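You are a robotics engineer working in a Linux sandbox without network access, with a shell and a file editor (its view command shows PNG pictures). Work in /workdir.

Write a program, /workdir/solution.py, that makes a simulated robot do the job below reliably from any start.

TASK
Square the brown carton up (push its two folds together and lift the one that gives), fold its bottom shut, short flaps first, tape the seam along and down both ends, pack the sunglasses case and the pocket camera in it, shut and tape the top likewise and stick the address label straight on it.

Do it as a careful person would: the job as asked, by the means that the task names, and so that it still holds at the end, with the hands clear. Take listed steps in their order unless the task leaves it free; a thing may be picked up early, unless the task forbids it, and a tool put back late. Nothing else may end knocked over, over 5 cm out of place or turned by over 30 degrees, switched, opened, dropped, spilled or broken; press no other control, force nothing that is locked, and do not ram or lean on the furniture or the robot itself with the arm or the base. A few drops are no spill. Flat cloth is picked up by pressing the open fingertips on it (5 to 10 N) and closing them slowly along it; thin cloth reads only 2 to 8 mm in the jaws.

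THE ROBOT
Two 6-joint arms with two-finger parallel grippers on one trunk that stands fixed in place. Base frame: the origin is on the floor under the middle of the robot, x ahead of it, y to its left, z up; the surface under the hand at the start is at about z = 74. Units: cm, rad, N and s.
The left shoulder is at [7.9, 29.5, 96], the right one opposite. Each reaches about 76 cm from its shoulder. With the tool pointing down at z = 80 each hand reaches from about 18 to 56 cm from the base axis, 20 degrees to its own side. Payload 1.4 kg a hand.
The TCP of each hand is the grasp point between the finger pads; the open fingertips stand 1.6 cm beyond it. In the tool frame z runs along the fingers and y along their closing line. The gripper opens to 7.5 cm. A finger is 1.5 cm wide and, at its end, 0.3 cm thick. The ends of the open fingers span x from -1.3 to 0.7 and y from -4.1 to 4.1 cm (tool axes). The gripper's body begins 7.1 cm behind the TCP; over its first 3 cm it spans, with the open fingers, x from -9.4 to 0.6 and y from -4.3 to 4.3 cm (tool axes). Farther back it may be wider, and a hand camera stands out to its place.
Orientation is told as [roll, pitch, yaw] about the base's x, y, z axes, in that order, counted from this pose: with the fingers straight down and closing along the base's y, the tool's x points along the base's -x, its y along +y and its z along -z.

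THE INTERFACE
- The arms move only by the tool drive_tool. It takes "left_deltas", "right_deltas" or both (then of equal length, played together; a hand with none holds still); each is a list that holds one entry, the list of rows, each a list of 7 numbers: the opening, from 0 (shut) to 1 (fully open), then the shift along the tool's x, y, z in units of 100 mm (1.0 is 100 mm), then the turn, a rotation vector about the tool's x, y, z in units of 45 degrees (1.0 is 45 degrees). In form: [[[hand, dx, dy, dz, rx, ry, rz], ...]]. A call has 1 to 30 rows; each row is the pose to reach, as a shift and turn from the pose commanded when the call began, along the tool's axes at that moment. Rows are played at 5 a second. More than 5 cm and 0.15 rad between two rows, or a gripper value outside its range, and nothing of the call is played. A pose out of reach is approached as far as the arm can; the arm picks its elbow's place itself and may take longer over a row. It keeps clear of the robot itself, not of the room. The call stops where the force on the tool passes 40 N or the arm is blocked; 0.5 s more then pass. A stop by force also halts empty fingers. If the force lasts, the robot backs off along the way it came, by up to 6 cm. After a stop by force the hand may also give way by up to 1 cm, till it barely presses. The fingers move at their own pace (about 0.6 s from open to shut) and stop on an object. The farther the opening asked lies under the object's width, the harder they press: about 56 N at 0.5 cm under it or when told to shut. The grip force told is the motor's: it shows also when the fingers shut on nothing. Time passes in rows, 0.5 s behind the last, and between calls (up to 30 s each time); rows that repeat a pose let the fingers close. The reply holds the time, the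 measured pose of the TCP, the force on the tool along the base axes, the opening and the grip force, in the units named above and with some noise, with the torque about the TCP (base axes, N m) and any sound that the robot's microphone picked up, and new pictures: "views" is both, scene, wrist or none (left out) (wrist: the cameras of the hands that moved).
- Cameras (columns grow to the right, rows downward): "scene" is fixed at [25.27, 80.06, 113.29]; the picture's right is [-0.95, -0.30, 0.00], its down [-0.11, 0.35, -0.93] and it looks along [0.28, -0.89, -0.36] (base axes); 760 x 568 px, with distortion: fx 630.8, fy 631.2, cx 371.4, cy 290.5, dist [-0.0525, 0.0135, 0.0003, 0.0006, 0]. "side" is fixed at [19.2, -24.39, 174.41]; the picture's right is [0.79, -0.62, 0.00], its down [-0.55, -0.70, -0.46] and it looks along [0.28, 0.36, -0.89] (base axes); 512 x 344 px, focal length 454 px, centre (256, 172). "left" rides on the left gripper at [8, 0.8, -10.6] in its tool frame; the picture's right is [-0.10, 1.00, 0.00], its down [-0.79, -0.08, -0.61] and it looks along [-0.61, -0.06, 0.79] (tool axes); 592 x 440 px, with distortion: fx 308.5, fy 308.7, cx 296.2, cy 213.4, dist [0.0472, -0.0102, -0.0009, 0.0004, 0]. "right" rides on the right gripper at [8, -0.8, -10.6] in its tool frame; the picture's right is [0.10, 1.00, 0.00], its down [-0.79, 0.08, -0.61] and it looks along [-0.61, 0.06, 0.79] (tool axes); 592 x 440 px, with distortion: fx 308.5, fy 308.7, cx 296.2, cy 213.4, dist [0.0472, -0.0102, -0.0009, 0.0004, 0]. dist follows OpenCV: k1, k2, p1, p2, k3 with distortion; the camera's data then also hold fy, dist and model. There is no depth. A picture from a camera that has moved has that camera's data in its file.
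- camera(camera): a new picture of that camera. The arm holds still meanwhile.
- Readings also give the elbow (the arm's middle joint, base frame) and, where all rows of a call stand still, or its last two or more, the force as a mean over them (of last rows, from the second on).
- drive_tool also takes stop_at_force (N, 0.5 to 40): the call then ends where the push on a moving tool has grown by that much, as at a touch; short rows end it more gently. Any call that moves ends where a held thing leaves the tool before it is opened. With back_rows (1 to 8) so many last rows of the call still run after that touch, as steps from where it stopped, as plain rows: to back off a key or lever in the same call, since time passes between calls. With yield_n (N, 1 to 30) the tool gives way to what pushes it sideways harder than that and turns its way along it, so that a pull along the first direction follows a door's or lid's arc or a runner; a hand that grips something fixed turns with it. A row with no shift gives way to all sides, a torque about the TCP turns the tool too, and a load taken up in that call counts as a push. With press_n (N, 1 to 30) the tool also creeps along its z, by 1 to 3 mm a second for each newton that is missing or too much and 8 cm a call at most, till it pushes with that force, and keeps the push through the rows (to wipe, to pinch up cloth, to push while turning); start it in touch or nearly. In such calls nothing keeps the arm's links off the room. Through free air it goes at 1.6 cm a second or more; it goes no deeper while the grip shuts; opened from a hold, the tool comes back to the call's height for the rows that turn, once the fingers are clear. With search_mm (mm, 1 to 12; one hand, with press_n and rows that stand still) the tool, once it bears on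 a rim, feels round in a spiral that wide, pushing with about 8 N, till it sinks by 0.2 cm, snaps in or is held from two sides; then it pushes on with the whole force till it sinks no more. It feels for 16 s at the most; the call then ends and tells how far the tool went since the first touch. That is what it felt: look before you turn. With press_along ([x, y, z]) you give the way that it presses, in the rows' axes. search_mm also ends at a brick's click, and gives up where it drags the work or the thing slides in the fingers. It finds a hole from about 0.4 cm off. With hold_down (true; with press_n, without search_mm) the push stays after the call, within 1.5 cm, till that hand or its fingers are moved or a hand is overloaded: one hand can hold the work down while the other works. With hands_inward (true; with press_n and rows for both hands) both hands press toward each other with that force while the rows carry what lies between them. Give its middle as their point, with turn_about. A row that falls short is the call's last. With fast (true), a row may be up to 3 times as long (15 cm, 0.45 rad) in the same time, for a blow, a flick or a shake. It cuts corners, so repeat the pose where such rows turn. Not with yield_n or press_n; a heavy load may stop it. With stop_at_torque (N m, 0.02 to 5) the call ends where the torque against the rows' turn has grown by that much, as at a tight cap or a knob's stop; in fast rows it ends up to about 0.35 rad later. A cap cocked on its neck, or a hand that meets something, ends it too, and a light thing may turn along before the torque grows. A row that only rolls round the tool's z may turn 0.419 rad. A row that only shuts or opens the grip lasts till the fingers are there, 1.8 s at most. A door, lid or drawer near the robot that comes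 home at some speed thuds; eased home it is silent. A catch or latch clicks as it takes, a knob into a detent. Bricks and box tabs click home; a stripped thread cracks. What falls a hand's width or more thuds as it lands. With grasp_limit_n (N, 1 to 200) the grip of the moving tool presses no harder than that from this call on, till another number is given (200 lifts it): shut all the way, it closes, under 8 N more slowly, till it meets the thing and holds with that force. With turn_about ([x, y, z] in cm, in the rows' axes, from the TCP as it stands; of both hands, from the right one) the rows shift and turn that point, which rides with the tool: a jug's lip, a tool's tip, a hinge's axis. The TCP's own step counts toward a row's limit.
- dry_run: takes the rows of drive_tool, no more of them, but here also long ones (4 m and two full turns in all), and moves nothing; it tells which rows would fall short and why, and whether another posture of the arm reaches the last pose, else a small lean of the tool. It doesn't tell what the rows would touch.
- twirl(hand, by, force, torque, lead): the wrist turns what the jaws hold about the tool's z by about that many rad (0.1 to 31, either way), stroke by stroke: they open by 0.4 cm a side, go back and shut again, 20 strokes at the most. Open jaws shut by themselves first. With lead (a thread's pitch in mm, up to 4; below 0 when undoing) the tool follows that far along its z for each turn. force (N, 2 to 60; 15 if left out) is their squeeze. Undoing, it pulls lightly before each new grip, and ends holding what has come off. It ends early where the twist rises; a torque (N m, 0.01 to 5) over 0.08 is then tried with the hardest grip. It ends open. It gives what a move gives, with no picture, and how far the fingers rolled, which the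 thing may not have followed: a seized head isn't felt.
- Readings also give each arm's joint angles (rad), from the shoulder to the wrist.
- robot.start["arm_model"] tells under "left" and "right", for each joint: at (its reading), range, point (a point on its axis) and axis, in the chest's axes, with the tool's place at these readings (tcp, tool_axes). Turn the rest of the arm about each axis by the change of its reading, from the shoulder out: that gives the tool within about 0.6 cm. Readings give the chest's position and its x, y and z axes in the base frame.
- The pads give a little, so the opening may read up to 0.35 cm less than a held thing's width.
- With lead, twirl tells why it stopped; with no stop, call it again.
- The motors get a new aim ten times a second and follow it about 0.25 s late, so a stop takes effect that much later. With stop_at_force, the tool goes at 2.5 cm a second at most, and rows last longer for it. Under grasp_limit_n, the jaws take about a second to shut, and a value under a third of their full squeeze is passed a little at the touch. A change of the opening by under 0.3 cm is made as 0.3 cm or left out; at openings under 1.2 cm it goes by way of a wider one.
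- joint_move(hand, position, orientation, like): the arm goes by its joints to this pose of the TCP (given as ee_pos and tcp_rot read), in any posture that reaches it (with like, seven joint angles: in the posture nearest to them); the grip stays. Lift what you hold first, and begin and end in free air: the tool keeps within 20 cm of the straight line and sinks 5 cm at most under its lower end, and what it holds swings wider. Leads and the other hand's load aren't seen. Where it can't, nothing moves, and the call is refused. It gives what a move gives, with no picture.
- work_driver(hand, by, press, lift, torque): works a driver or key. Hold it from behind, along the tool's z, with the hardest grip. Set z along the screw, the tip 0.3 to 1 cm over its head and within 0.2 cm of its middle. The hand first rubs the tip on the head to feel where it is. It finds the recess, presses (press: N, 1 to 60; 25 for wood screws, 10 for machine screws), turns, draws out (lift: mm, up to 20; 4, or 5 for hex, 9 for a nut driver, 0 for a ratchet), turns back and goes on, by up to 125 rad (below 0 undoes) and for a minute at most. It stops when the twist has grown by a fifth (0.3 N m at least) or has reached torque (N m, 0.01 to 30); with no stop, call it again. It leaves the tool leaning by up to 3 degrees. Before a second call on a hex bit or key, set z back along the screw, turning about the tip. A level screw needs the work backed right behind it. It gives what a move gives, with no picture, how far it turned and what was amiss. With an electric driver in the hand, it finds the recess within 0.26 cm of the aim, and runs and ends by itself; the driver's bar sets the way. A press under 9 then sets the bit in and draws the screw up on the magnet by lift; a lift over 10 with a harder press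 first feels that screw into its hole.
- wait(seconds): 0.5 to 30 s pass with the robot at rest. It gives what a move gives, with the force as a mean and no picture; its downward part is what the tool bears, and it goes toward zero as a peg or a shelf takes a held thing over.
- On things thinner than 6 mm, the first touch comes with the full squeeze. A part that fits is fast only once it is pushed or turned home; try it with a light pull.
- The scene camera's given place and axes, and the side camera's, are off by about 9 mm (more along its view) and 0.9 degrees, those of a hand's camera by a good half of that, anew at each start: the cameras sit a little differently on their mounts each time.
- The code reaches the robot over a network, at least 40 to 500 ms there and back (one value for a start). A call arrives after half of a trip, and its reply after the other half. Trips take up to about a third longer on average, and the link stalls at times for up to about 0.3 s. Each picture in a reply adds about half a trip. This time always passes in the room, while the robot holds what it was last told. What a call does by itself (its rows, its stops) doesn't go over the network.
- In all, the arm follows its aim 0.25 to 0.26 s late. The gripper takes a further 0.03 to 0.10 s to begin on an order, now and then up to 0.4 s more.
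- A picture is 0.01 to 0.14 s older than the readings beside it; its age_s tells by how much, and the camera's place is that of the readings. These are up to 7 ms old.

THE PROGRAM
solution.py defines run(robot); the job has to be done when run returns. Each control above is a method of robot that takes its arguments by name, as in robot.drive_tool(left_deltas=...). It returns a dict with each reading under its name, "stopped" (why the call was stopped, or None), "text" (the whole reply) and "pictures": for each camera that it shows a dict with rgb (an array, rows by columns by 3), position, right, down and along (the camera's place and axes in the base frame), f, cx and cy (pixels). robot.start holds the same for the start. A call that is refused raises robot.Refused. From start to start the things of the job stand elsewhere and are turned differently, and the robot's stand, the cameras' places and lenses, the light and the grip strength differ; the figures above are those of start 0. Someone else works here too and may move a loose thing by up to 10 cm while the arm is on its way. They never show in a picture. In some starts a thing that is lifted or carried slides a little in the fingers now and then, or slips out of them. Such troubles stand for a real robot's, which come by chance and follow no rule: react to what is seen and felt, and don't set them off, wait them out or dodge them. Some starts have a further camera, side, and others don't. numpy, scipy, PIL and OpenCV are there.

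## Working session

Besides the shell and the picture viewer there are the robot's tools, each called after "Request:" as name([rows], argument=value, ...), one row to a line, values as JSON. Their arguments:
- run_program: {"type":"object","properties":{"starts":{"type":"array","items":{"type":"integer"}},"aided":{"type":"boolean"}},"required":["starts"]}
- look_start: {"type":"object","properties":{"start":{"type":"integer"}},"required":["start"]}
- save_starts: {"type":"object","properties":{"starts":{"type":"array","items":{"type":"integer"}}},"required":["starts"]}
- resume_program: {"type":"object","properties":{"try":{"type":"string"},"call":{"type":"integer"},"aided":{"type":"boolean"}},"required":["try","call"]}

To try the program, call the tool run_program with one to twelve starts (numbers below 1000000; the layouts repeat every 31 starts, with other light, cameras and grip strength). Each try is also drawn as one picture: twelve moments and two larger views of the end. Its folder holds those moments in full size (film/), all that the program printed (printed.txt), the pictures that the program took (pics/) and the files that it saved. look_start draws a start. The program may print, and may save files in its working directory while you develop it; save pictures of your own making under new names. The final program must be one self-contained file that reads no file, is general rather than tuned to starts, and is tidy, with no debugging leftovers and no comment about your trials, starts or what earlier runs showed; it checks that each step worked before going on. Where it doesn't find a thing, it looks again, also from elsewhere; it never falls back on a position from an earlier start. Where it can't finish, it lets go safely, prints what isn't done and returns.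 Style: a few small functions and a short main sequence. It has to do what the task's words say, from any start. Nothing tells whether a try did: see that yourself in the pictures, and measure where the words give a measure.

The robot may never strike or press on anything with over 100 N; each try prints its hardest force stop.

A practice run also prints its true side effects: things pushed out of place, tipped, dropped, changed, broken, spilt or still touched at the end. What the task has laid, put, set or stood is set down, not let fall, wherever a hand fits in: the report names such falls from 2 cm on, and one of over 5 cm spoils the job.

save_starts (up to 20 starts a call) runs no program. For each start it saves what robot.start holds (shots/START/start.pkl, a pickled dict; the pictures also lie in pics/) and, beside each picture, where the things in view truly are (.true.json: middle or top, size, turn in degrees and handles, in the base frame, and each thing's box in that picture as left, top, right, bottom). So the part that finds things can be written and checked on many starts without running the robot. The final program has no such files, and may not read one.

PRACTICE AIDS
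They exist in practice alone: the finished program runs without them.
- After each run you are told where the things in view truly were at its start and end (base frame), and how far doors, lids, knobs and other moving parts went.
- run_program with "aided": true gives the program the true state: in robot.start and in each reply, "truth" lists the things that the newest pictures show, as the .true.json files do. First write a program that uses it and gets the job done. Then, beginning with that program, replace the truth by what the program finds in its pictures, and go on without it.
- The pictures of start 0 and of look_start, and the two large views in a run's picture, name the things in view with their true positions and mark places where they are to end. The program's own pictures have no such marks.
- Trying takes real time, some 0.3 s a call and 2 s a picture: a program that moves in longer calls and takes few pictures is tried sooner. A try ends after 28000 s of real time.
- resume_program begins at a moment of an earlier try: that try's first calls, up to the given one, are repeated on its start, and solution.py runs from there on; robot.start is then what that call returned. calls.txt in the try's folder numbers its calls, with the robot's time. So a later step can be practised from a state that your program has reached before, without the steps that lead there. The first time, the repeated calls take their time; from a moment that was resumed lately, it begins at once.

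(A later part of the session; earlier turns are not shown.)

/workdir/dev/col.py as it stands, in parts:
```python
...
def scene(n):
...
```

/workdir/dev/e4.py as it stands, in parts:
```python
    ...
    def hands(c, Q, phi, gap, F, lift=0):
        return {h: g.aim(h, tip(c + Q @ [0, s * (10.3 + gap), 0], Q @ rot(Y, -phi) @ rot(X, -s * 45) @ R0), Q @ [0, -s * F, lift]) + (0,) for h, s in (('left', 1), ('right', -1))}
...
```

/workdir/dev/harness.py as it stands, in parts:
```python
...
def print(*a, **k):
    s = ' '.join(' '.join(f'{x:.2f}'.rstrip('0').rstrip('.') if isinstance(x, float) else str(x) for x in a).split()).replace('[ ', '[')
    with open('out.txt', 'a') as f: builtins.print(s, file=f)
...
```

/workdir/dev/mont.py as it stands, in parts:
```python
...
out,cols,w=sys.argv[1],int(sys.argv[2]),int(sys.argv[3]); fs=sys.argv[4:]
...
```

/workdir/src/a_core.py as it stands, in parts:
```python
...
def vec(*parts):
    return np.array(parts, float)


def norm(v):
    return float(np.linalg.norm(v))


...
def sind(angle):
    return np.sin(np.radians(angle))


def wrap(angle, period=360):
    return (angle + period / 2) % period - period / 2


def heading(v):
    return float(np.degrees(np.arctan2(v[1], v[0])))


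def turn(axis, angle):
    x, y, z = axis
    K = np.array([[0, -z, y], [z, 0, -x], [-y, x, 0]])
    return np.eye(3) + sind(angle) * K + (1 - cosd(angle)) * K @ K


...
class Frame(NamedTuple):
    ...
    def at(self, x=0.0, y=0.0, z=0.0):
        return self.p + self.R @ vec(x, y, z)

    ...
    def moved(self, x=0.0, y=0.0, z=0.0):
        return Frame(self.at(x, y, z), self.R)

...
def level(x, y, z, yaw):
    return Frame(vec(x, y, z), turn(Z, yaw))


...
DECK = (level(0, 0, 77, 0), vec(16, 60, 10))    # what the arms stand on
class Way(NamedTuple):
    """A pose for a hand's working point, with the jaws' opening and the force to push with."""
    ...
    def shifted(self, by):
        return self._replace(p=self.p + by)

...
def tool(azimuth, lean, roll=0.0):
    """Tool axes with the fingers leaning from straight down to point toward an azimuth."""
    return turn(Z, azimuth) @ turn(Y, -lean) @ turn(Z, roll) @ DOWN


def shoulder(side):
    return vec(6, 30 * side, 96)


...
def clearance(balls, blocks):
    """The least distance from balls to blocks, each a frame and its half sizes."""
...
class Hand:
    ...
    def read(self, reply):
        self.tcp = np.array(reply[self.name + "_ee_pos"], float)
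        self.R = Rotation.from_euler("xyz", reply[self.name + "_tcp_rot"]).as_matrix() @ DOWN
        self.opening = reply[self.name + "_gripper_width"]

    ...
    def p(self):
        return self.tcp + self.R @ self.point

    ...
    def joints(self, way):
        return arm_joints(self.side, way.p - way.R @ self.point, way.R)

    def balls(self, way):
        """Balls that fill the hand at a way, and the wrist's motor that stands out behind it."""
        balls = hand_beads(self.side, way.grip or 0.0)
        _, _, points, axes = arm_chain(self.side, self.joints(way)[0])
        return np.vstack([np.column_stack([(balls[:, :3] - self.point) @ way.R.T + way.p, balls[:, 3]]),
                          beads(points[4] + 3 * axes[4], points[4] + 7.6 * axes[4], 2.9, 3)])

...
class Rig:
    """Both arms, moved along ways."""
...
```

```bash
cd /workdir; cat src/d_taping.py src/e_packing.py dev/harness.py dev/x7.py dev/mk dev/mock dev/o dev/rp
```

```text
# ---------------------------------------------------------------- the tape gun

ROLL, ROLLER, HANDLE, GUN_WEIGHT = vec(4.1, 1.0, 0), vec(14.2, -5.1, 0), vec(-6, -1.7, -0.8), 4.9
ROLLER_RADIUS = 1.15
GUN_AXES = DOWN @ turn(Z, 180)    # in the hand that tapes with it


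def handle_grip(gun, lean=None):
    """The grip for taping, or with a lean the one turned the other way round, for shifting the gun."""
    R = gun.R @ (GUN_AXES if lean is None else tool(0, lean))
    return Way(gun.at(*HANDLE) + R @ FINGERTIP, R, 5.5)


def grip_gun(job, grip):
    hand = job.rig.left
    approach(job, {hand: grip.shifted(7 * Z)}, 98)
    hand.move(grip, step=2, hold=1)
    hand.set_jaws(0, grasp_limit_n=200)
    job.note("gun gripped")
    hand.work_with(load=GUN_WEIGHT, load_at=grip.R.T @ (job.gun.at(1.2) - grip.p) + FINGERTIP)
    job.gun = None


def release_gun(job, gun, grip):
    hand = job.rig.left
    hand.settle(grip.jaws(0).shifted(0.8 * Z))
    hand.work_with()
    hand.move(grip.jaws(0), step=1, hold=1)
    hand.set_jaws(5.5)
    hand.move(hand.way.shifted(7 * Z))
    job.gun = gun
    job.note("gun released")
    withdraw(job, hand)


def parking_place(job):
    """Where the gun lies between uses: turned on its board so that the hand can take it for taping."""
    home = job.gun_home

    def place(angle, nearer):
        R = turn(Z, angle)
        return Frame(home.at(*ROLL - nearer * X) - R @ ROLL, R)
    options = [(angle, nearer) for angle in (-55, -62, -70) for nearer in (6, 9, 12, 3)]
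    return place(*easiest(options, lambda *option: job.rig.left.ease([handle_grip(place(*option))], [DECK])))


def shift_gun(job, goal):
    hand, gun = job.rig.left, job.find_gun()
    lean, = easiest([(10,), (20,), (30,), (40,)], lambda lean: hand.ease([handle_grip(gun, lean), handle_grip(goal, lean)]))
    grip_gun(job, handle_grip(gun, lean))
    hand.move(*(handle_grip(place, lean).jaws(0).shifted(1.2 * Z) for place in (gun, goal)), step=2)
    release_gun(job, goal, handle_grip(goal, lean))


def gun_way(box, along, height, slope, push=ZERO):
    """The roller's middle over the seam, with the handle leading at a slope. Heights count from the shut flaps."""
    forward, up = vec(0, -cosd(slope), -sind(slope)), vec(0, -sind(slope), cosd(slope))
    R = box.R @ np.column_stack([forward, up, -X]) @ GUN_AXES
    return Way(box.at(0, along, height + 0.45), R, 0, box.R @ push)


def roll(hand, box, along, height, slope, push=ZERO):
    """Move the roller, and tell how far along the seam and how high it has got."""
    hand.move(gun_way(box, along, height, slope, push), step=1.2, hold=1, steer=0.5)
    hand.rig.job.note("roll", along, height, slope, box.local(hand.p) - 0.45 * Z)
    return box.local(hand.p)[1:] - (0, 0.45)


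def roll_up_wall(hand, box):
    """Start a strip on the near wall and carry it over the edge. Tells where on the top it has got to."""
    wall = -LONG / 2 - BOARD - ROLLER_RADIUS
    hand.move(gun_way(box, 0, 4, 60), gun_way(box, wall - 2.5, 3.5, 80), gun_way(box, wall - 2.5, -4.5, 80), hold=1, steer=0.8)
    for _ in range(2):
        wall, _ = roll(hand, box, wall, -4.5, 80, 4 * Y)
    for height, force in ((-2.5, 4), (-0.8, 3), (2, 0)):
        roll(hand, box, wall, height, 80, force * Y)
    roll(hand, box, wall + 2.2, 2, 77)
    return wall + 2.2


def roll_along_top(hand, box, start, slope):
    """Lay tape from a start until the roller drops over the far edge. Tells where that wall is."""
    _, top = roll(hand, box, start, ROLLER_RADIUS, slope, -6 * Z)
    for along in np.linspace(start, 7, int((7 - start) / 3) + 2)[1:]:
        _, last = roll(hand, box, along, top, np.interp(along, (start, 7), (slope, 40)), -6 * Z)
    for along in range(8, 16):
        wall, height = roll(hand, box, along, top, 38, -6 * Z)
        if height < last - 0.6 or MOCK and along == 11:
            return wall, last - ROLLER_RADIUS
    raise Trouble("the tape gun did not find the carton's far edge")


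def roll_down_and_cut(hand, box, wall, top):
    roll(hand, box, wall + 0.3, top - 1.2, 33)
    for down in (1.5, 3, 4.8):
        wall, _ = roll(hand, box, wall, top - down, 30, -4 * Y)
    hand.rig.heard = ""
    for slope in (40, 48, 54, 60, 66):
        roll(hand, box, wall, top - 4.8, slope, -4 * Y)
        if "snap" in hand.rig.heard:
            break
    hand.move(gun_way(box, wall + 2.5, top - 4, 45), gun_way(box, wall + 2.5, 4, 45), step=2)


def hold_flaps(job, box):
    """Press both long flaps shut at the near end, a finger on each."""
    hand = job.rig.right
    way = Way(box.at(0, -7, 0.45), box.R @ tool(90, 45), 5.6)
    approach(job, {hand: way.shifted(7 * Z)})
    for height, force in ((2.5, 8), (0.7, 13), (0.2, 18)):
        hand.move(way.shifted(height * Z).pushing(-force * Z), step=1.2, hold=1, steer=0.7)
    job.note("flaps held")


def hold_beside_seam(job, box):
    """Pin the carton to the table, out of the gun's way."""
    hand = job.rig.right
    way = Way(box.at(5.7, 0, 0.45), box.R @ tool(135, 55, -75), 0)
    hand.move(hand.way.pushing(ZERO).shifted(4 * Z), step=2)
    hand.move(way.shifted(4 * Z), hold=1, steer=0.8)
    for force in (6, 16):
        hand.move(way.pushing(-force * Z), step=1.2, hold=1, steer=0.7)
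    job.note("held beside")


def tape_seam(job):
    """Tack the flaps shut with half a strip, then lay one strip from wall to wall."""
    rig, hand = job.rig, job.rig.left
    box, gun = job.find_upright(), job.find_gun()
    grip = handle_grip(gun)
    grip_gun(job, grip)
    hand.move(grip.jaws(0).shifted(10 * Z), step=2)
    hand.work_with(GUN_AXES.T @ (ROLLER - HANDLE), hand.load, hand.load_at)
    ready = gun_way(box, 14, 7, 35)
    rig.travel({hand: ready.shifted(box.R @ vec(-8, 0, 0))})
    hold_flaps(job, box)
    hand.move(ready, gun_way(box, -1, 4, 45), hold=1, steer=0.8)
    hand.move(gun_way(box, -1, 2.5, 45), hold=1, steer=0.8)
    job.snap("right", "scene")
    roll_down_and_cut(hand, box, *roll_along_top(hand, box, -1, 45))
    hold_beside_seam(job, box)
    start = roll_up_wall(hand, box)
    job.snap("right", "scene")
    roll_down_and_cut(hand, box, *roll_along_top(hand, box, start, 75))
    rig.right.move(rig.right.way.pushing(ZERO).shifted(4 * Z), step=2)
    withdraw(job, rig.right)
    hand.move(ready.shifted(box.R @ vec(-8, 0, 0)))
    hand.work_with(FINGERTIP, hand.load, hand.load_at)
    rig.travel({hand: grip.jaws(0).shifted(10 * Z)})
    release_gun(job, gun, grip)


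# ---------------------------------------------------------------- packing

TRAY_TOP = TABLE + 1.2
SIZES = {"case": vec(5.2, 14, 3.8), "camera": vec(5.6, 9.6, 3.4)}
PACKING_TILT = -13    # lifts the hand's camera clear of the short flap
GRIP_HEIGHT = {"case": 1.5, "camera": 0.9}    # of the fingertips over the item's underside


def item_grip(job, item, name):
    """The grip across an item that comes nearest to the hand's tilt in the carton."""
    def way(flip, lean, sideways):
        R = item.R @ turn(Y, sideways) @ tool(flip, lean)
        return Way(vec(*item.p[:2], TRAY_TOP + GRIP_HEIGHT[name] + abs(sideways) / 25) + abs(sideways) / 50 * R[:, 2], R, WIDE)

    def ease(*option):
        grip = way(*option)
        return min(job.rig.right.joints(grip.shifted(3 * Z))[1] / 3, clearance(job.rig.right.balls(grip), job.blocks(name)) / 0.3)
    options = itertools.product((90, -90), (PACKING_TILT, -5, 3, 11, 20), (0, -8, 8, -16, 16, -24, 24, -32, 32, -40, 40))
    return way(*easiest(sorted(options, key=lambda option: 2 * option[1] + abs(option[2])), ease))


def in_carton(box, x, height, lean, grip=0.0, tilt=PACKING_TILT):
    """The fingertips over the carton's floor, with the wrist leaning back from the far wall."""
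    return Way(box.at(x, 2, BOARD + height - HIGH), box.R @ turn(Y, -lean) @ tool(-90, tilt), grip)


def packing_spot(job):
    """The free place nearest to the work spot where the right hand fits down into the carton."""
    def ease(spot):
        if not job.is_free(spot, 4.5, 1.5):
            return -100
        box = spot.moved(z=HIGH + BOARD)
        ways = [in_carton(box, *way) for way in ((0.5, 1.5, 9), (0.5, 8, 8), (3.3, 1, 15), (5, 5.5, 18), (-1.2, 2.5, 6))]
        return min(job.rig.right.joints(way)[1] for way in ways) / 4
    shifts = sorted(itertools.product((0, -2, -4, -6), range(6, -12, -2), (35, 45)), key=lambda shift: norm(vec(*shift) / (1, 1, 4)))
    return easiest([(level(*job.spot.at(dx, dy), yaw),) for dx, dy, yaw in shifts], ease)[0]


def pack(job, name, x, lean):
    """Set an item down on the carton's floor. Tells where the carton is."""
    hand, box = job.rig.right, job.find_upright()
    grip = item_grip(job, job.find_item(name), name)
    approach(job, {hand: above(hand, grip, grip.p[2] + 7)}, 98)
    hand.move(grip.shifted(3 * Z), grip, step=2, hold=1)
    hand.set_jaws(0, grasp_limit_n=30)
    job.note("gripped", job.rig.T[{"case": "sunglasses case", "camera": "pocket camera"}[name]]["centre"])
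    job.packed.append(name)
    over = above(hand, in_carton(box, 0.5, 10, 8), TABLE + HIGH + FLAP + 6)
    hand.move(grip.jaws(0).shifted(3 * Z), above(hand, grip.jaws(0), over.p[2] + 1), step=2.5)
    job.rig.travel({hand: over})
    hand.settle(over)
    job.note("over")
    job.snap("right")
    height = GRIP_HEIGHT[name]
    for way in (above(hand, in_carton(box, 0.5, 10, 8), TABLE + HIGH + 4), in_carton(box, 0.7, 8, 8), in_carton(box, x, height + 4.4, lean), in_carton(box, x, height + 0.2, lean)):
        hand.move(way, step=1.5, hold=1, steer=0.3)
        job.note("down", job.rig.T[{"case": "sunglasses case", "camera": "pocket camera"}[name]]["centre"])
    hand.set_jaws(SIZES[name][0] + 0.7)
    job.note("released", job.rig.T[{"case": "sunglasses case", "camera": "pocket camera"}[name]]["centre"])
    hand.move(in_carton(box, x, 5.5, lean, None), step=2)
    return box


def leave_carton(job, box):
    hand = job.rig.right
    way = in_carton(box, 0.5, 8, 8, 2)
    hand.move(way, above(hand, way, TABLE + HIGH + 4), above(hand, way, TABLE + HIGH + FLAP + 3), step=2)
    withdraw(job, hand)


def pack_both(job):
    """The case goes down in the middle and is slid to the near wall, the camera beside it."""
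    hand = job.rig.right
    box = pack(job, "case", 0.5, 10)
    hand.move(*(in_carton(box, *way) for way in ((1.5, 5.5, 10), (4.8, 5.5, 20), (4.8, 2.5, 20), (-1.2, 2.5, 6), (-0.5, 5.5, 6))), step=1.2)
    job.note("slid", job.rig.T["sunglasses case"]["centre"])
    leave_carton(job, box)
    leave_carton(job, pack(job, "camera", 3.3, 17))

# ======== dev harness
import builtins, pickle, base64, traceback
np.set_printoptions(precision=1, suppress=True, linewidth=250)
RESUME = None
QUIET = ()
def print(*a, **k):
    s = ' '.join(' '.join(f'{x:.2f}'.rstrip('0').rstrip('.') if isinstance(x, float) else str(x) for x in a).split()).replace('[ ', '[')
    with open('out.txt', 'a') as f: builtins.print(s, file=f)
def enc(o):
    if isinstance(o, tuple) and hasattr(o, '_fields'): return ('@', type(o).__name__, [enc(x) for x in o])
    if isinstance(o, dict): return {k: enc(v) for k, v in o.items()}
    if isinstance(o, (list, tuple)): return type(o)(enc(x) for x in o)
    return o
def dec(o):
    if isinstance(o, tuple) and len(o) == 3 and isinstance(o[0], str) and o[0] == '@': return globals()[o[1]](*[dec(x) for x in o[2]])
    if isinstance(o, dict): return {k: dec(v) for k, v in o.items()}
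    if isinstance(o, (list, tuple)): return type(o)(dec(x) for x in o)
    return o
_call = Rig.call
def call(self, name, **kw):
    r = _call(self, name, **kw); self.n += 1
    self.T.update({t['name']: t for t in r.get('truth') or []}); self.fresh = {t['name'] for t in r.get('truth') or []}
    if r.get('stopped') or 'out of reach' in r['text']: print(f'[{self.n}] STOP', r.get('stopped'), [l[:150] for l in r['text'].split('\n') if 'out of reach' in l])
    if r.get('heard') and r['heard'] != 'rip': print(f'[{self.n}] heard', r['heard'])
    if 'left_ee_pos' in r: self.last = r
    if not MOCK:
        with open('replies.pkl', 'ab') as f: pickle.dump((self.n, {k: v for k, v in r.items() if k != 'pictures'}), f)
        job = self.job
        with open('state.pkl', 'ab') as f: pickle.dump((self.n, enc(dict(T=self.T, hands=[{k: v for k, v in vars(h).items() if k != 'rig'} for h in self.hands], job={k: v for k, v in vars(job).items() if k not in ('rig', 'pictures')}))), f)
    return r
Rig.call = call; Rig.n = 0; Rig.last = {}; Rig.fresh = (); Rig.T = {}; MOCK = False
def brief(T):
    c = T.get('brown carton'); o = []
    if c: o.append(f"C{c['centre']}y{c['yaw']:.0f}t{c['tilt']}".replace(' ', ''))
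    for n, t in sorted(T.items()):
        if 'now' in t and abs(t['now']) > 0.5 and n.split()[2:] not in (['back', 'wall'], ['right', 'wall']): o.append(''.join(w[0] for w in n.split()[2:]) + f"={t['now']:.0f}")
    return ' '.join(o)
def note(self, tag, *a):
    g = self.rig
    if MOCK or tag in QUIET: return
    if tag == 'roll': return print(f'[{g.n}]', *a, gunerr(g), brief(g.T).split()[0], 'RIP' * ('rip' in (g.last.get('heard') or '')))
    print(f'[{g.n}]', tag, *a, *[f"{h.name[0].upper()}{h.p}e{h.way.p - h.p}" + (f'w{h.opening}' if h.way.grip == 0 and h.opening > 0.05 else '') for h in g.hands if not (resting(h) or h.aside)], gunerr(g), brief(g.T), 'RIP' * ('rip' in (g.last.get('heard') or '')))
def gunerr(g):
    h = g.left
    if norm(h.point) < 10 or 'blue tape gun' not in g.fresh: return ''
    return f"g{np.array(g.T['blue tape gun']['centre']) - (h.p - h.R @ GUN_AXES @ ROLLER)}"
def wall(T, k): return np.array(T['brown carton' + k]['centre'])
class TrueJob:
    note = note
    def __init__(s, robot):
        s.rig = Rig(robot); s.rig.job = s; s.rig.T = {t['name']: t for t in robot.start.get('truth') or []}
        if RESUME:
            s.rig.n, st = pickle.loads(base64.b64decode(RESUME)); st = dec(st); s.rig.T = {**st['T'], **s.rig.T}; vars(s).update(st['job'])
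            for h, d in zip(s.rig.hands, st['hands']): vars(h).update(d)
            s.spots()
    def thing(s, k, z=TABLE, turn_by=90):
        t = s.rig.T[k]; return level(*t['centre'][:2], z, t['yaw'] + turn_by)
    def survey(s):
        s.rig.travel({h: above(h, h.way, 103) for h in s.rig.hands}); s.rig.travel({h: rest_way(h) for h in s.rig.hands})
        for c in ('left', 'right', 'scene', 'side'): s.rig.call('camera', camera=c)
        s.gun = s.gun_home = s.thing('blue tape gun', 78.1, 0); s.case = s.thing('sunglasses case', 77.1); s.camera = s.thing('pocket camera', 76.9); s.label = s.thing('address label', 82.7)
        s.tray = s.case.moved(4.5, 0, -2.5); s.edge = EDGES[LAYOUT(s)]; s.packed = []
        s.spots()
    def spots(s):
        s.spot, s.tape_spot = s.free_spot(0), s.free_spot(TAPING_YAW); print('spots', s.spot.p, s.tape_spot.p)
    def is_free(s, b, from_edge, from_tray):
        pts = np.array([[*b.at(i * 7.3, j * 10.3, 0.6), 0] for i in np.linspace(-1, 1, 7) for j in np.linspace(-1, 1, 9)])
        return b.p[0] >= s.edge + from_edge and clearance(pts, [(s.tray, vec(16.5, 8.5, 0.6))]) > from_tray
    def free_spot(s, yaw):
        x = max(36, s.edge + 8.5) if yaw == 0 else max(38.5, s.edge + 10.5)
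        for y in np.arange(0, 20, 0.5):
            b = level(x, y, TABLE, yaw)
            if s.is_free(b, 0, 2.5): break
        return b
    def blocks(s, but=None):
        B = [(s.tray, vec(16.5, 8.5, 0.6)), (s.label.moved(1.4, 0, -3.8), vec(7.2, 6, 3.8))]
        if 'case' not in s.packed + [but]: B.append((s.case, vec(2.6, 7, 1.9)))
        if 'camera' not in s.packed + [but]: B.append((s.camera, vec(2.8, 4.8, 1.7)))
        if s.gun is not None: B += [*[(Frame(s.gun.at(4.1, 1), turn(Z, a)), vec(4.9, 2.7, 2.9)) for a in (0, 60, 120)], (s.gun.moved(-9.3, -1.7), vec(6, 1.1, 1.7)), (s.gun.moved(11, -3.5), vec(4.3, 2.8, 2.9))]
        return B
    def find_flat(s):
        T = s.rig.T
        if 'brown carton' in T: return s.thing('brown carton')
        w = T['brown carton back wall']; return level(*w['centre'][:2], TABLE, heading(-np.array(w['axis']))).moved(y=14)
    def find_gun(s):
        if MOCK: return s.gun
        s.gun = s.thing('blue tape gun', 78.1, 0); return s.gun
    def find_item(s, name):
        if not MOCK: setattr(s, name, s.thing({'case': 'sunglasses case', 'camera': 'pocket camera'}[name], 77))
        return getattr(s, name)
    def snap(s, *names):
        for c in names: s.rig.call('camera', camera=c)
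    def find_lying(s):
        if MOCK: return s.carton
        T = s.rig.T; c = (wall(T, '') + wall(T, ' back wall')) / 2
        return level(*c[:2], TABLE, wrap(T['brown carton']['yaw'] + 90, 180))
    def find_upright(s):
        if MOCK: return s.carton
        T = s.rig.T; a, b = wall(T, ' left wall'), wall(T, ' right wall'); c = (a + b) / 2
        return level(*c[:2], c[2] + HIGH / 2, wrap(heading(a - b) - 90, 180))
EDGES = dict(enumerate([29.3, 24, 22, 24, 29.3, 26, 28, 30, 35, 28, 34.3, 29.3, 28.3, 30, 29.3, 24, 27, 29, 29.5, 22, 26, 29.8, 18, 30.5, 23, 23, 24, 26, 26, 17.5, 30]))
def LAYOUT(job):
    c = job.case.p[:2]; return int(np.argmin([norm(c - k) for k in CASES]))
def run(robot):
    job = TrueJob(robot)
    try: experiment(job)
    except Exception: print(traceback.format_exc()[-700:])
def step(job, f, *a):
    f(job, *a); job.note('== ' + f.__name__)
CASES = [[64.2, -14.2], [37.5, -25.2], [41.4, -30.4], [43.6, -20.8], [47.9, -11.4], [48.9, -18.1], [39.1, -29.9], [50.4, -27.0], [49.9, -12.2], [58.1, -26.8], [56.9, -15.1], [55.7, -19.3], [44.8, -17.8], [47.8, -21.8], [50.3, -18.1], [49.8, -32.9], [36.1, -36.8], [41.4, -28.2], [45.6, -34.1], [42.2, -23.8], [47.6, -28.4], [54.8, -18.7], [41.8, -22.9], [56.6, -16.9], [49.4, -22.3], [52.4, -28.2], [39.4, -20.2], [38.5, -19.0], [37.7, -19.9], [37.4, -23.5], [55.3, -28.4]]
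def lab(job):
    t = job.rig.T['address label']; return f"{job.box.local(np.array(t['centre']))} y{t['yaw']} t{t['tilt']} {t['foot_top_z']}"
def experiment(job):
    if MOCK:
        job.survey(); job.carton = job.tape_spot.moved(z=10.5); job.packed = ['case', 'camera']
    rig, hand, left = job.rig, job.rig.right, job.rig.left
    box = job.box = job.find_upright()
    def place(h): return Way(box.at(2.3, 5.7 - np.sqrt(100 - h * h), 0.45 + h), box.R @ tool(96, 55, -90), 0)
    hand.settle(place(7.7).shifted(1.5 * Z)); job.note('hover', lab(job)); job.snap('left', 'right')
    for h in (7, 5.5, 4, 2.5, 1.2, 0.5):
        hand.move(place(h), step=1, hold=1, steer=0.5); job.note('lay', h, lab(job))
    job.snap('left')
    def press(y, z, f, x=2.3): return Way(box.at(x, y, 0.45 + z), box.R @ tool(0, 35), 0, -f * Z)
    rig.travel({left: press(1.5, 8, 0)}); left.move(press(1.5, 1.5, 0), hold=1, steer=0.8); left.move(press(1.5, 0, 6), step=1, hold=2); job.note('pressed', lab(job))
    hand.move(place(1.0).jaws(1.2), hold=3); job.note('opened', lab(job)); job.snap('right')
    for d in (1, 2, 4):
        hand.move(place(1.0).shifted(box.R @ vec(0, -d, 0)).jaws(1.2), step=0.7, hold=1); job.note('back', lab(job))
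    job.snap('right', 'scene')
    withdraw(job, hand)
    left.move(press(-5.2, 0, 4), step=1, hold=1); job.note('wiped', lab(job))
    left.move(press(5.2, 0, 4), step=1, hold=1); job.note('wiped', lab(job))
    left.move(press(5.2, 4, 0)); withdraw(job, left); job.note('end', lab(job)); job.snap('left')
#!/usr/bin/env python3
# mk exp.py [run_prefix call]  -> solution.py (dev build)
import sys,glob,pickle,base64
s=''.join(open(f).read() for f in sorted(glob.glob('/workdir/src/*.py')))+open('/workdir/dev/harness.py').read()
if len(sys.argv)>2:
    f=open(sorted(glob.glob(f'/workdir/runs/{sys.argv[2]}*'))[-1]+'/state.pkl','rb')
    while True:
        st=pickle.load(f)
        if st[0]==int(sys.argv[3]): break
    s=s.replace('RESUME = None','RESUME = '+repr(base64.b64encode(pickle.dumps(st)).decode()))
open('/workdir/solution.py','w').write(s+open('/workdir/dev/'+sys.argv[1]).read())
#!/usr/bin/env python3
# mock [layouts]: plays solution.py on an ideal robot; reports the worst reach margin and gaps per step
import sys,os,pickle,builtins,glob,json,inspect
import numpy as np
sys.path.insert(0,'/workdir/dev'); import col
os.makedirs('/workdir/tmp/dry',exist_ok=True); os.chdir('/workdir/tmp/dry')
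M={}; exec(compile(open('/workdir/solution.py').read(),'sol','exec'),M); M['MOCK']=True; M['RESUME']=None; M['print']=lambda *a,**k: print(*a) if 'Traceback' in str(a[0]) or 'File' in str(a[0]) else None
Z=M['Z']; vec=M['vec']; Frame=M['Frame']
class Mock:
    def __init__(s,n):
        s.start=pickle.load(open(f'/workdir/shots/{n}/start.pkl','rb')); S=col.scene(n); T=S['T']
        if 'blue tape gun' not in T:
            p=S['c']+S['Q']@[0,10,0]; T['blue tape gun']={'name':'blue tape gun','centre':[S['c'][0]+3,p[1]+abs(S['Q'][1,0])*12+11,78.1],'yaw':0}
        s.start['truth']=list(T.values()); s.r={k:v for k,v in s.start.items() if k!='truth'}; s.worst={}; s.S=S; s.calls=0; s.pushed={}; s.rows=0
        s.c={h:(np.array(s.r[h+'_ee_pos']),col.rpy2R(s.r[h+'_tcp_rot']),7.5) for h in col.HANDS}
    def low(s,kind,v,lim):
        if v<lim:
            st=[f for f in inspect.stack(0) if f.filename=='sol' and 'job' in f.frame.f_locals and f.function not in('call','approach','withdraw','step','run','experiment')]
            k=(st[0].function if st else '-',kind); 
            if v<s.worst.get(k,(99,))[0]: s.worst[k]=(round(float(v),1),st[0].lineno if st else 0)
    def drive_tool(s,**kw):
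        s.calls+=1; job=inspect.stack(0)[2].frame.f_locals['self'].job; rig=job.rig
        rows={h:kw[h+'_deltas'][0] for h in col.HANDS if h+'_deltas' in kw}; c0=dict(s.c); n=len(next(iter(rows.values()))); s.rows+=n+3
        for i in range(n):
            for h,rr in rows.items():
                p0,R0,_=c0[h]; s.c[h]=(p0+R0@np.array(rr[i][1:4])*10,R0@M['matrix'](np.array(rr[i][4:])*np.pi/4),round(rr[i][0]*7.5))
            if i%2 and i<n-1: continue
            A={}
            for h,H in zip(col.HANDS,rig.hands):
                A[h],m=col.arm(h,*s.c[h])
                if h in rows:
                    s.low(h[0]+'.reach',M['arm_joints'](H.side,*s.c[h][:2])[1],3)
                    N=A[h][np.linalg.norm(A[h][:,:3]-s.c[h][0],axis=1)<26]; s.low(h[0]+'.deck',M['clearance'](N,[M['DECK']]),0.5)
                    if not H.way.push.any() and not s.pushed.get(h):
                        B=A[h]
                        if h=='left' and np.linalg.norm(H.point)>10: B=np.vstack([B,col.put(col.GUN,s.c[h][0]+s.c[h][1]@H.point,s.c[h][1]@M['GUN_AXES'])]); A[h]=B
                        B=B[np.linalg.norm(B[:,:3]-s.c[h][0],axis=1)>(3+s.c[h][2]/3 if 'grasp_limit_n' not in kw else 9)]
                        if hasattr(job,'tray'): s.low(h[0]+'.things',M['clearance'](B,job.blocks()),0)
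                        N=B[np.linalg.norm(B[:,:3]-s.c[h][0],axis=1)<26]
                        s.low(h[0]+'.table',(B[:,2]-B[:,3]).min()-74,0.5)
                        s.low(h[0]+'.leaflet',M['clearance'](N,[(Frame(vec(max(62,s.S['c'][0]+17)+6.3,s.S['c'][1]-7,87),M['turn'](M['Y'],25)),vec(0.3,24,15))]),0.5)
            if len(rows)==2 or not any(H.way.push.any() for H in rig.hands) or 1:
                if not all(H.way.push.any() for H in rig.hands): s.low('arms',col.gap(A['left'],A['right']),1)
        for h,H in zip(col.HANDS,rig.hands):
            s.pushed[h]=H.way.push.any(); s.r[h+'_ee_pos']=list(H.way.p-H.way.R@H.point); s.r[h+'_tcp_rot']=list(col.R2rpy(H.way.R)); s.r[h+'_gripper_width']=H.way.grip
        s.r.update(stopped=None,text='',pictures={}); return dict(s.r)
    def wait(s,**kw): return dict(s.r,stopped=None,text='')
    def camera(s,camera): return dict(stopped=None,text='',pictures={camera:None})
_of=M['open_fold']
def of(job,flat,h,f):
    return _of(job,flat,h,f)
W={}
def one(n):
    m=Mock(n); M['run'](m); return n,m.worst,m.calls,m.rows
import multiprocessing as mp
for n,w,calls,rows in mp.Pool(os.cpu_count()).map(one,[int(a) for a in sys.argv[1:]] or range(31)):
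    for k,v in w.items(): W.setdefault(k,[]).append((v[0],n,v[1]))
print('calls',calls,'seconds',rows/5)
for k,v in W.items(): v.sort(); print(*k,len(v),' '.join(f'{n}:{x}@{l}' for x,n,l in v[:5]))
#!/bin/bash
d=$(ls -d /workdir/runs/* | tail -1); echo $d; cat $d/out.txt | sed 's/ bbf=90//; s/ fbf=90//; s/ lbf=90//; s/ rbf=90//; s/ lw=90//' | cut -c1-${1:-220}
#!/usr/bin/env python3
# rp run a b : readings of calls a..b
import sys,glob,pickle,numpy as np
np.set_printoptions(precision=1,suppress=True)
f=open(sorted(glob.glob(f'/workdir/runs/{sys.argv[1]}*'))[-1]+'/replies.pkl','rb')
while True:
    try: n,r=pickle.load(f)
    except EOFError: break
    if int(sys.argv[2])<=n<=int(sys.argv[3]) and 'left_ee_pos' in r:
        T={t['name']:t for t in r.get('truth') or []}; c=T.get('brown carton',{})
        print(n,*[f"{h[0]}{np.array(r[h+'_ee_pos'])}F{np.array(r[h+'_contact_force']).round()}w{r[h+'_gripper_width']}" for h in ('left','right')],c.get('centre'),c.get('yaw'),c.get('tilt'),[round(t['now']) for k,t in sorted(T.items()) if 'top flap' in k],r.get('heard') or '')
```

```bash
cd /workdir; cat dev/m.py dev/viz.py dev/mont.py; sed -n 1,59p dev/col.py | cut -c1-200 | head -40; ls runs/056_start15/pics runs/055_start15/pics | head -60
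```

```text
import sys,glob; sys.path.insert(0,'/workdir/dev'); import col, numpy as np
_M={}; exec(''.join(open(f).read() for f in sorted(glob.glob('/workdir/src/*.py'))),_M); globals().update({k:v for k,v in _M.items() if k[0]!='_'})
np.set_printoptions(precision=1, suppress=True, linewidth=250)
def margin(side,p,R): return arm_joints(side,p-R@FINGERTIP,R)
import json,pickle,numpy as np,cv2
from lib0 import *
def loadpic(path):
    c=json.load(open(path.replace('.png','.json'))); c['rgb']=cv2.imread(path)[:,:,::-1].copy(); return c
def proj(c,P):
    P=np.asarray(P,float); d=P-np.array(c['position'])
    z=d@np.array(c['along']); x=d@np.array(c['right'])/z; y=d@np.array(c['down'])/z
    k=c.get('dist',[0]*5); r2=x*x+y*y; f=1+k[0]*r2+k[1]*r2*r2
    xd=x*f+2*k[2]*x*y+k[3]*(r2+2*x*x); yd=y*f+k[2]*(r2+2*y*y)+2*k[3]*x*y
    return np.stack([c['f']*xd+c['cx'],c.get('fy',c['f'])*yd+c['cy']],-1)
def ortho(c,o,u,v,ur,vr,s=30):
    U,V=np.meshgrid(np.arange(ur[0]*s,ur[1]*s)/s,np.arange(vr[0]*s,vr[1]*s)/s)
    px=proj(c,np.array(o)+U[...,None]*np.array(u)+V[...,None]*np.array(v)).astype(np.float32)
    im=cv2.remap(c['rgb'],px[...,0],px[...,1],cv2.INTER_CUBIC)
    return im
def grid(im,ur,vr,s=30,d=2):
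    o=im.copy()
    for a in range(int(np.ceil(ur[0]/d))*d,ur[1],d):
        cv2.line(o,(int((a-ur[0])*s),0),(int((a-ur[0])*s),im.shape[0]),(255,0,0) if a==0 else (0,255,255),1)
    for a in range(int(np.ceil(vr[0]/d))*d,vr[1],d):
        cv2.line(o,(0,int((a-vr[0])*s)),(im.shape[1],int((a-vr[0])*s)),(255,0,0) if a==0 else (0,255,255),1)
    im=cv2.addWeighted(im,0.7,o,0.3,0)
    for a in range(int(np.ceil(ur[0]/d))*d,ur[1],d): cv2.putText(im,str(a),(int((a-ur[0])*s),12),0,0.4,(255,255,0),1)
    for a in range(int(np.ceil(vr[0]/d))*d,vr[1],d): cv2.putText(im,str(a),(0,int((a-vr[0])*s)),0,0.4,(255,255,0),1)
    return im
def gam(im,g=0.6): return (255*(im/255.)**g).astype(np.uint8)
def save(name,im): cv2.imwrite(name,im[:,:,::-1])
import sys,glob
from PIL import Image,ImageDraw
# usage: mont.py out cols width files...
out,cols,w=sys.argv[1],int(sys.argv[2]),int(sys.argv[3]); fs=sys.argv[4:]
h=int(w*0.747); rows=(len(fs)+cols-1)//cols
W=Image.new('RGB',(cols*w,rows*h))
for i,f in enumerate(fs):
    im=Image.open(f).convert('RGB'); s=min(w/im.width,h/im.height); im=im.resize((int(im.width*s),int(im.height*s)),Image.LANCZOS)
    ImageDraw.Draw(im).text((4,4),f.split('/')[-1],fill=(255,255,0))
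    W.paste(im,((i%cols)*w,(i//cols)*h))
W.save(out,quality=90)
import numpy as np, json, glob, pickle
exec(open('/workdir/dev/lib0.py').read().split('class Rig')[0])
SG = {'left': 1, 'right': -1}
LO = np.array([-2.583, -1.536, 0.035, -1.536, 0.035, -2.059]); HI = np.array([3.019, 2.059, 3.054, 1.536, 3.107, 2.059])
def ik(h, p, R):
    s = SG[h]; W = p + R @ [-4.4, 0, -16.6] - [6, 30 * s, 96]
    az = np.arctan2(W[1], W[0]); M = rodr(Z, -az) @ R @ R0
    pit = np.arctan2(M[0, 2], M[2, 2]); b = -np.arcsin(np.clip(M[1, 2], -1, 1)); c = np.arctan2(M[1, 0], M[1, 1])
    r = np.hypot(W[0], W[1]) - 2 + 7.4 * np.sin(pit); z = W[2] + 7.4 * np.cos(pit)
    cb = (r * r + z * z - 26.4 ** 2 - 25.23 ** 2) / (2 * 26.4 * 25.23); e = np.arccos(np.clip(cb, -1, 1))
    q2 = np.arctan2(r, z) - np.arctan2(25.23 * np.sin(e), 26.4 + 25.23 * np.cos(e)); q3 = e + 0.2402
    q = np.array([-s * az, q2, q3, pit + np.pi - q2 - q3, s * b + np.pi / 2, s * c])
    m = min(np.minimum(q - LO, HI - q).min(), (51.63 - np.hypot(r, z)) / 10)
    return q, m
def seg(a, b, r, n):
    return np.c_[np.linspace(a, b, n), np.full(n, r)]
def hand(s, w):
    o = [seg([-4.45, 0, -10], [-4.45, 0, -19], 3.0, 4), seg([1, 0.8 * s, -10], [8, 0.8 * s, -11], 0.8, 5), [[8.4, 0.8 * s, -11.2, 1.8]]]
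    for y in (-1, 1):
        yy = y * max(3.0, 1.3 + w / 2)
        o += [seg([-8, yy, -7], [-0.8, yy, -7], 1.7, 4), seg([-0.35, y * (w / 2 + 0.15), 1.1], [-0.5, y * (w / 2 + 0.7), -5], 0.7, 6), seg([-0.9, y * (w / 2 + 0.2), 0.8], [-8.4, y * (w / 2 + 0.7), -5.
    return np.vstack(o + [seg([-8, 0, -7], [-0.8, 0, -7], 1.7, 4)])
def put(S, p, R): return np.c_[S[:, :3] @ R.T + p, S[:, 3]]
_H = {}
def arm(h, p, R, w=0.0):
    s = SG[h]; q, m = ik(h, p, R); A = rodr(Z, -s * q[0]); o = np.array([6, 30 * s, 96.])
    d = lambda a: A @ [np.sin(a), 0, np.cos(a)]
    sh = o + 2 * A[:, 0]; el = sh + 26.4 * d(q[1]); j4 = el + 25.23 * d(q[1] + q[2] - 0.2402); pit = q[1] + q[2] + q[3]; W = j4 + 7.4 * d(pit)
    k = j4 - 22 * d(q[1] + q[2])
    if (s, w) not in _H: _H[s, w] = hand(s, w)
    return np.vstack([put(_H[s, w], p, R), seg(sh, el, 3.8, 7), seg(k, j4, 3.3, 8), seg(W + 4 * d(pit - np.pi / 2), W + 8 * d(pit - np.pi / 2), 3.2, 2), [[*(j4 + 4 * d(pit - np.pi / 2) + 2 * d(pit)), 
GUN = np.vstack([seg([0, 0, -1.5], [0, 0, 1.5], 1.3, 3), seg([-1, 1.8, -1.7], [-1, 1.8, 1.7], 1.1, 3), seg([-2, 0.5, -2.2], [-6, 2, -2.2], 1.0, 3), seg([-18.5, 3.4, 0], [-28.3, 3.4, 0], 1.8, 6), [[-10
                [[[-10.1 + 3.7 * np.cos(a), 6.1 + 3.7 * np.sin(a), w, 1.7]] for a in np.arange(0, 6.28, 0.6) for w in (-1.3, 1.3)])
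def gap(A, B):
    return (np.linalg.norm(A[:, None, :3] - B[None, :, :3], axis=2) - A[:, None, 3] - B[None, :, 3]).min()
def box_gap(A, c, Q, half):
    d = np.abs((A[:, :3] - c) @ Q) - half
    return (np.linalg.norm(np.maximum(d, 0), axis=1) + np.minimum(d.max(1), 0) - A[:, 3]).min()
def gun_frame(t, beta):
    t = unit(t); b = np.radians(beta); u = -np.cos(b) * t - np.sin(b) * Z; v = -np.sin(b) * t + np.cos(b) * Z
runs/055_start15/pics:
515_scene.json
515_scene.png
516_right.json
516_right.png
523_scene.json
523_scene.png
527_scene.json
527_scene.png
528_left.json
528_left.png

runs/056_start15/pics:
530_left.json
530_left.png
531_right.json
531_right.png
538_left.json
538_left.png
544_right.json
544_right.png
548_right.json
548_right.png
549_scene.json
549_scene.png
558_left.json
558_left.png
```

```bash
cd /workdir; python3 dev/mont.py tmp/m.jpg 3 560 runs/055_start15/pics/515_scene.png runs/055_start15/pics/516_right.png runs/055_start15/pics/527_scene.png runs/056_start15/pics/530_left.png runs/056_start15/pics/531_right.png runs/056_start15/pics/558_left.png
cat > tmp/l1.py <<'E'
exec(open('/workdir/dev/m.py').read())
import pickle
class R0_:
    start={h+k:v for h in('left','right') for k,v in(('_ee_pos',[30,0,100]),('_tcp_rot',[0,0,0]),('_gripper_width',0))}
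rig=Rig(R0_())
for n in range(31):
    T={t['name']:t for t in pickle.load(open(f'/workdir/shots/{n}/start.pkl','rb')).get('truth') or []} or col.scene(n)['T']
    t=T['address label']; L=level(*t['centre'][:2],82.7,t['yaw']+90); d=L.at(-4.2)-shoulder(-1)
    blocks=[(L.moved(4.5-11.8,0,-8.1),vec(16.5,8.5,0.6)),(L.moved(2.8,0,-3.8),vec(6,6,3.8)),DECK]
    out=[]
    for hand in rig.hands[::-1]:
      for a in (0,30,-30,60,-60,90,-90):
        for roll in (-90,90):
            best=(-99,)
            for pitch in (35,25,15,0,-15):
                R=L.R@turn(Y,pitch)@tool(a,90,roll); w=Way(L.at(-4.4,-2.6*sind(a),0.1),R,3)
                e=min(hand.joints(w)[1],hand.joints(w.shifted(-4*R[:,2]))[1]); c=clearance(hand.balls(w),blocks)
                if c>0.2 and e>best[0]: best=(round(e),pitch)
            if best[0]>4: out.append(f"{hand.name[0]}{a}{'+' if roll>0 else '-'}:{best[0]}/{best[1]}")
    print(n,L.p[:2],f"r{norm(d[:2]):.0f} rel{wrap(L.yaw-heading(d)):.0f}",*out)
E
python3 tmp/l1.py
```

```text
0 [ 52.5 -15.5] r53 rel170 l90+:9/35
1 [ 49.2 -26.7] r39 rel-14 r0-:10/35 r0+:19/35 r30-:21/35 r30+:9/35 r-30+:29/35 l0+:22/0 l-30-:32/15 l-30+:16/15 l-60-:43/35 l-90-:22/35
2 [ 53.1 -31.9] r43 rel-5 r0-:19/35 r0+:22/35 r30-:37/35 r30+:20/35 r-30-:8/25 r-30+:33/35 l-30-:6/15 l-30+:16/0 l-60-:22/15 l-90-:8/15
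3 [ 55.3 -21.7] r46 rel-16 r0-:18/25 r0+:35/35 r30-:30/35 r30+:24/35 r-30+:30/35 r60+:12/25 l0+:23/0 l-30-:35/15 l-30+:18/15 l-60-:43/35 l-90-:24/35
4 [ 59.7 -11.9] r53 rel-22 r0-:15/25 r0+:51/35 r30-:24/25 r30+:39/35 r-30+:22/25 r60+:29/35 l0-:19/15 l0+:11/0 l-30-:45/25 l-30+:19/15 l-60-:42/35 l-90-:16/0
5 [ 37.6 -21.4] r37 rel-179 l60+:27/35 l90+:5/35
6 [ 50.9 -28.9] r41 rel4 r0-:17/35 r0+:14/35 r30-:33/35 r30+:8/25 r-30-:17/35 r-30+:34/35 l-30-:6/15 l-30+:21/0 l-60-:32/25 l-90-:21/35
7 [ 62.2 -27.7] r52 rel-6 r0-:27/25 r0+:37/35 r30-:37/35 r30+:25/25 r-30-:18/15 r-30+:36/35 l-30+:8/15 l-60-:11/15
8 [ 61.7 -11.8] r55 rel-17 r0-:19/25 r0+:46/35 r30-:27/25 r30+:36/35 r-30-:5/15 r-30+:25/35 r60+:24/25 l0-:8/15 l0+:17/0 l-30-:41/25 l-30+:18/15 l-60-:43/35 l-90-:20/15
9 [ 46.4 -25.2] r45 rel167
10 [ 57.1 -26.9] r52 rel-97 r30+:22/35 r60+:36/35 l0-:8/15 l30-:20/0 l30+:15/15 l60+:27/15 l90+:9/15
11 [ 55.1 -31.1] r49 rel-97 r30+:28/35 r60+:35/35 l30-:17/15 l30+:7/15 l60+:19/15
12 [ 55.3 -23.3] r46 rel-39 r0+:42/35 r30-:11/35 r30+:25/35 r-30+:5/25 r60+:15/35 l0-:23/15 l0+:21/15 l30+:15/0 l-30-:36/25 l-30+:25/15 l-60-:30/15
13 [ 55.2 -12.6] r49 rel34 r0-:46/35 r0+:10/15 r30-:11/15 r-30-:29/35 r-30+:14/35 r-60-:23/35 l-60-:33/35 l-90-:5/35
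14 [ 62.1 -18.6] r53 rel-16 r0-:20/25 r0+:45/35 r30-:28/35 r30+:34/35 r-30-:7/15 r-30+:31/35 r60+:20/25 l0+:18/0 l-30-:27/15 l-30+:19/15 l-60-:34/25 l-90-:15/25
15 [ 61.2 -35.8] r51 rel-10 r0-:25/25 r0+:40/35 r30-:34/35 r30+:28/25 r-30-:14/15 r-30+:34/35 r60+:11/15
16 [ 38.5 -25.3] r32 rel77 r0-:22/35 r-30-:27/35
17 [ 46.9 -17.8] r40 rel50 r0-:35/35 r-30-:16/35 l-60-:9/35 l-90-:14/35
18 [ 43.9 -22.4] r39 rel94 r-30-:28/35 r-60-:18/35
19 [ 43.9 -35.5] r37 rel-80 r0+:14/35 r30+:30/35 l0-:20/0 l0+:8/15 l30-:22/15 l30+:29/15 l60+:22/15
20 [ 59.4 -28.2] r49 rel-1 r0-:31/35 r0+:33/35 r30-:40/35 r30+:20/25 r-30-:17/25 r-30+:39/35 l-30+:13/15 l-60-:16/15 l-90-:6/25
21 [ 66.3 -21.5] r57 rel-24 r0-:19/15 r0+:51/35 r30-:23/25 r30+:41/35 r-30-:8/0 r-30+:15/15 r60+:32/35 l0+:9/15 l-30-:13/15 l-30+:11/15 l-60-:11/15
22 [ 31.  -27.6] r29 rel-164 l60+:45/35
23 [ 45.1 -19.8] r45 rel179 l90+:17/25
24 [ 38.9 -27.5] r37 rel-161 l60+:26/35 l90+:8/25
25 [ 40.6 -28.5] r39 rel179 l90+:13/35
26 [ 45.  -30.6] r37 rel-67 r0+:33/35 r30+:26/35 l0-:27/15 l0+:33/25 l30-:21/15 l30+:27/15 l-30-:22/15 l-30+:8/15 l60+:15/15
27 [ 49.8 -22.4] r41 rel-30 r0+:36/35 r30-:11/35 r30+:10/35 r-30+:28/35 r60+:14/35 l0-:22/15 l0+:13/15 l-30-:44/35 l-30+:21/15 l-60-:45/35 l-90-:12/-15
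28 [ 49.4 -20.5] r40 rel-17 r0-:13/35 r0+:24/35 r30-:20/35 r30+:11/35 r-30+:28/35 l0-:7/15 l0+:16/0 l-30-:47/25 l-30+:15/15 l-60-:35/35 l-90-:11/35
29 [ 48.8 -20.5] r40 rel3 r0-:14/35 r0+:12/35 r30-:33/35 r30+:9/25 r-30-:15/35 r-30+:34/35 l-30-:26/15 l-30+:8/0 l-60-:35/35
30 [ 67.1 -28. ] r57 rel0 r0-:32/35 r0+:31/35 r30-:42/35 r30+:23/15 r-30-:23/15 r-30+:41/35
```

View /workdir/tmp/m.jpg

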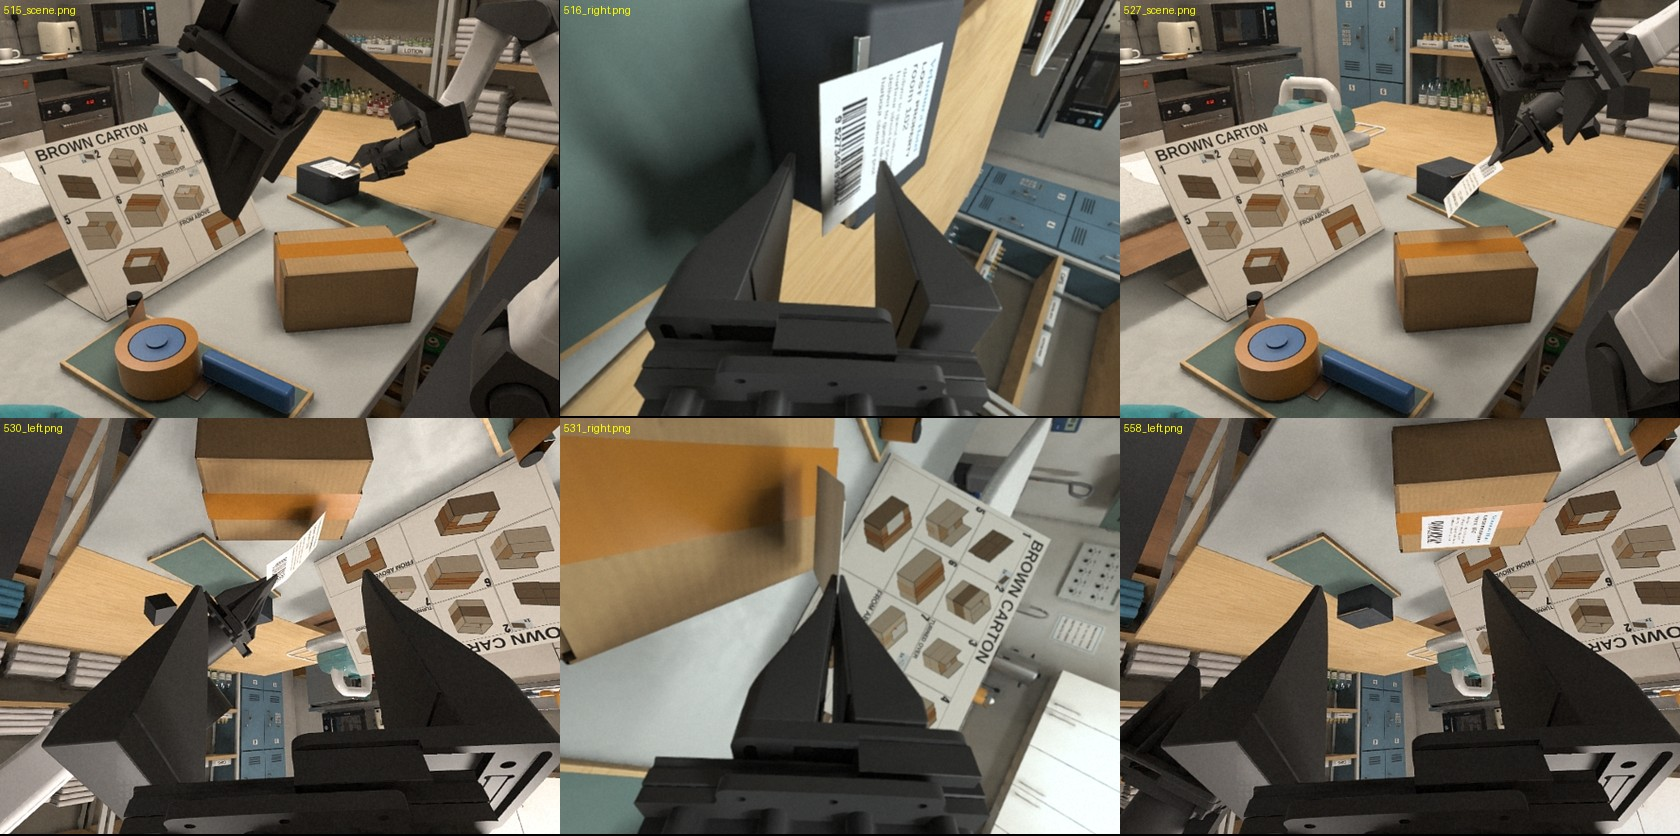

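```bash
cd /workdir; python3 dev/mont.py tmp/m.jpg 4 470 $(for n in 0 1 5 8 9 10 13 16 19 22 25 29; do echo shots/$n/pics/000_scene.png; done)
```

```text
(no output)
```

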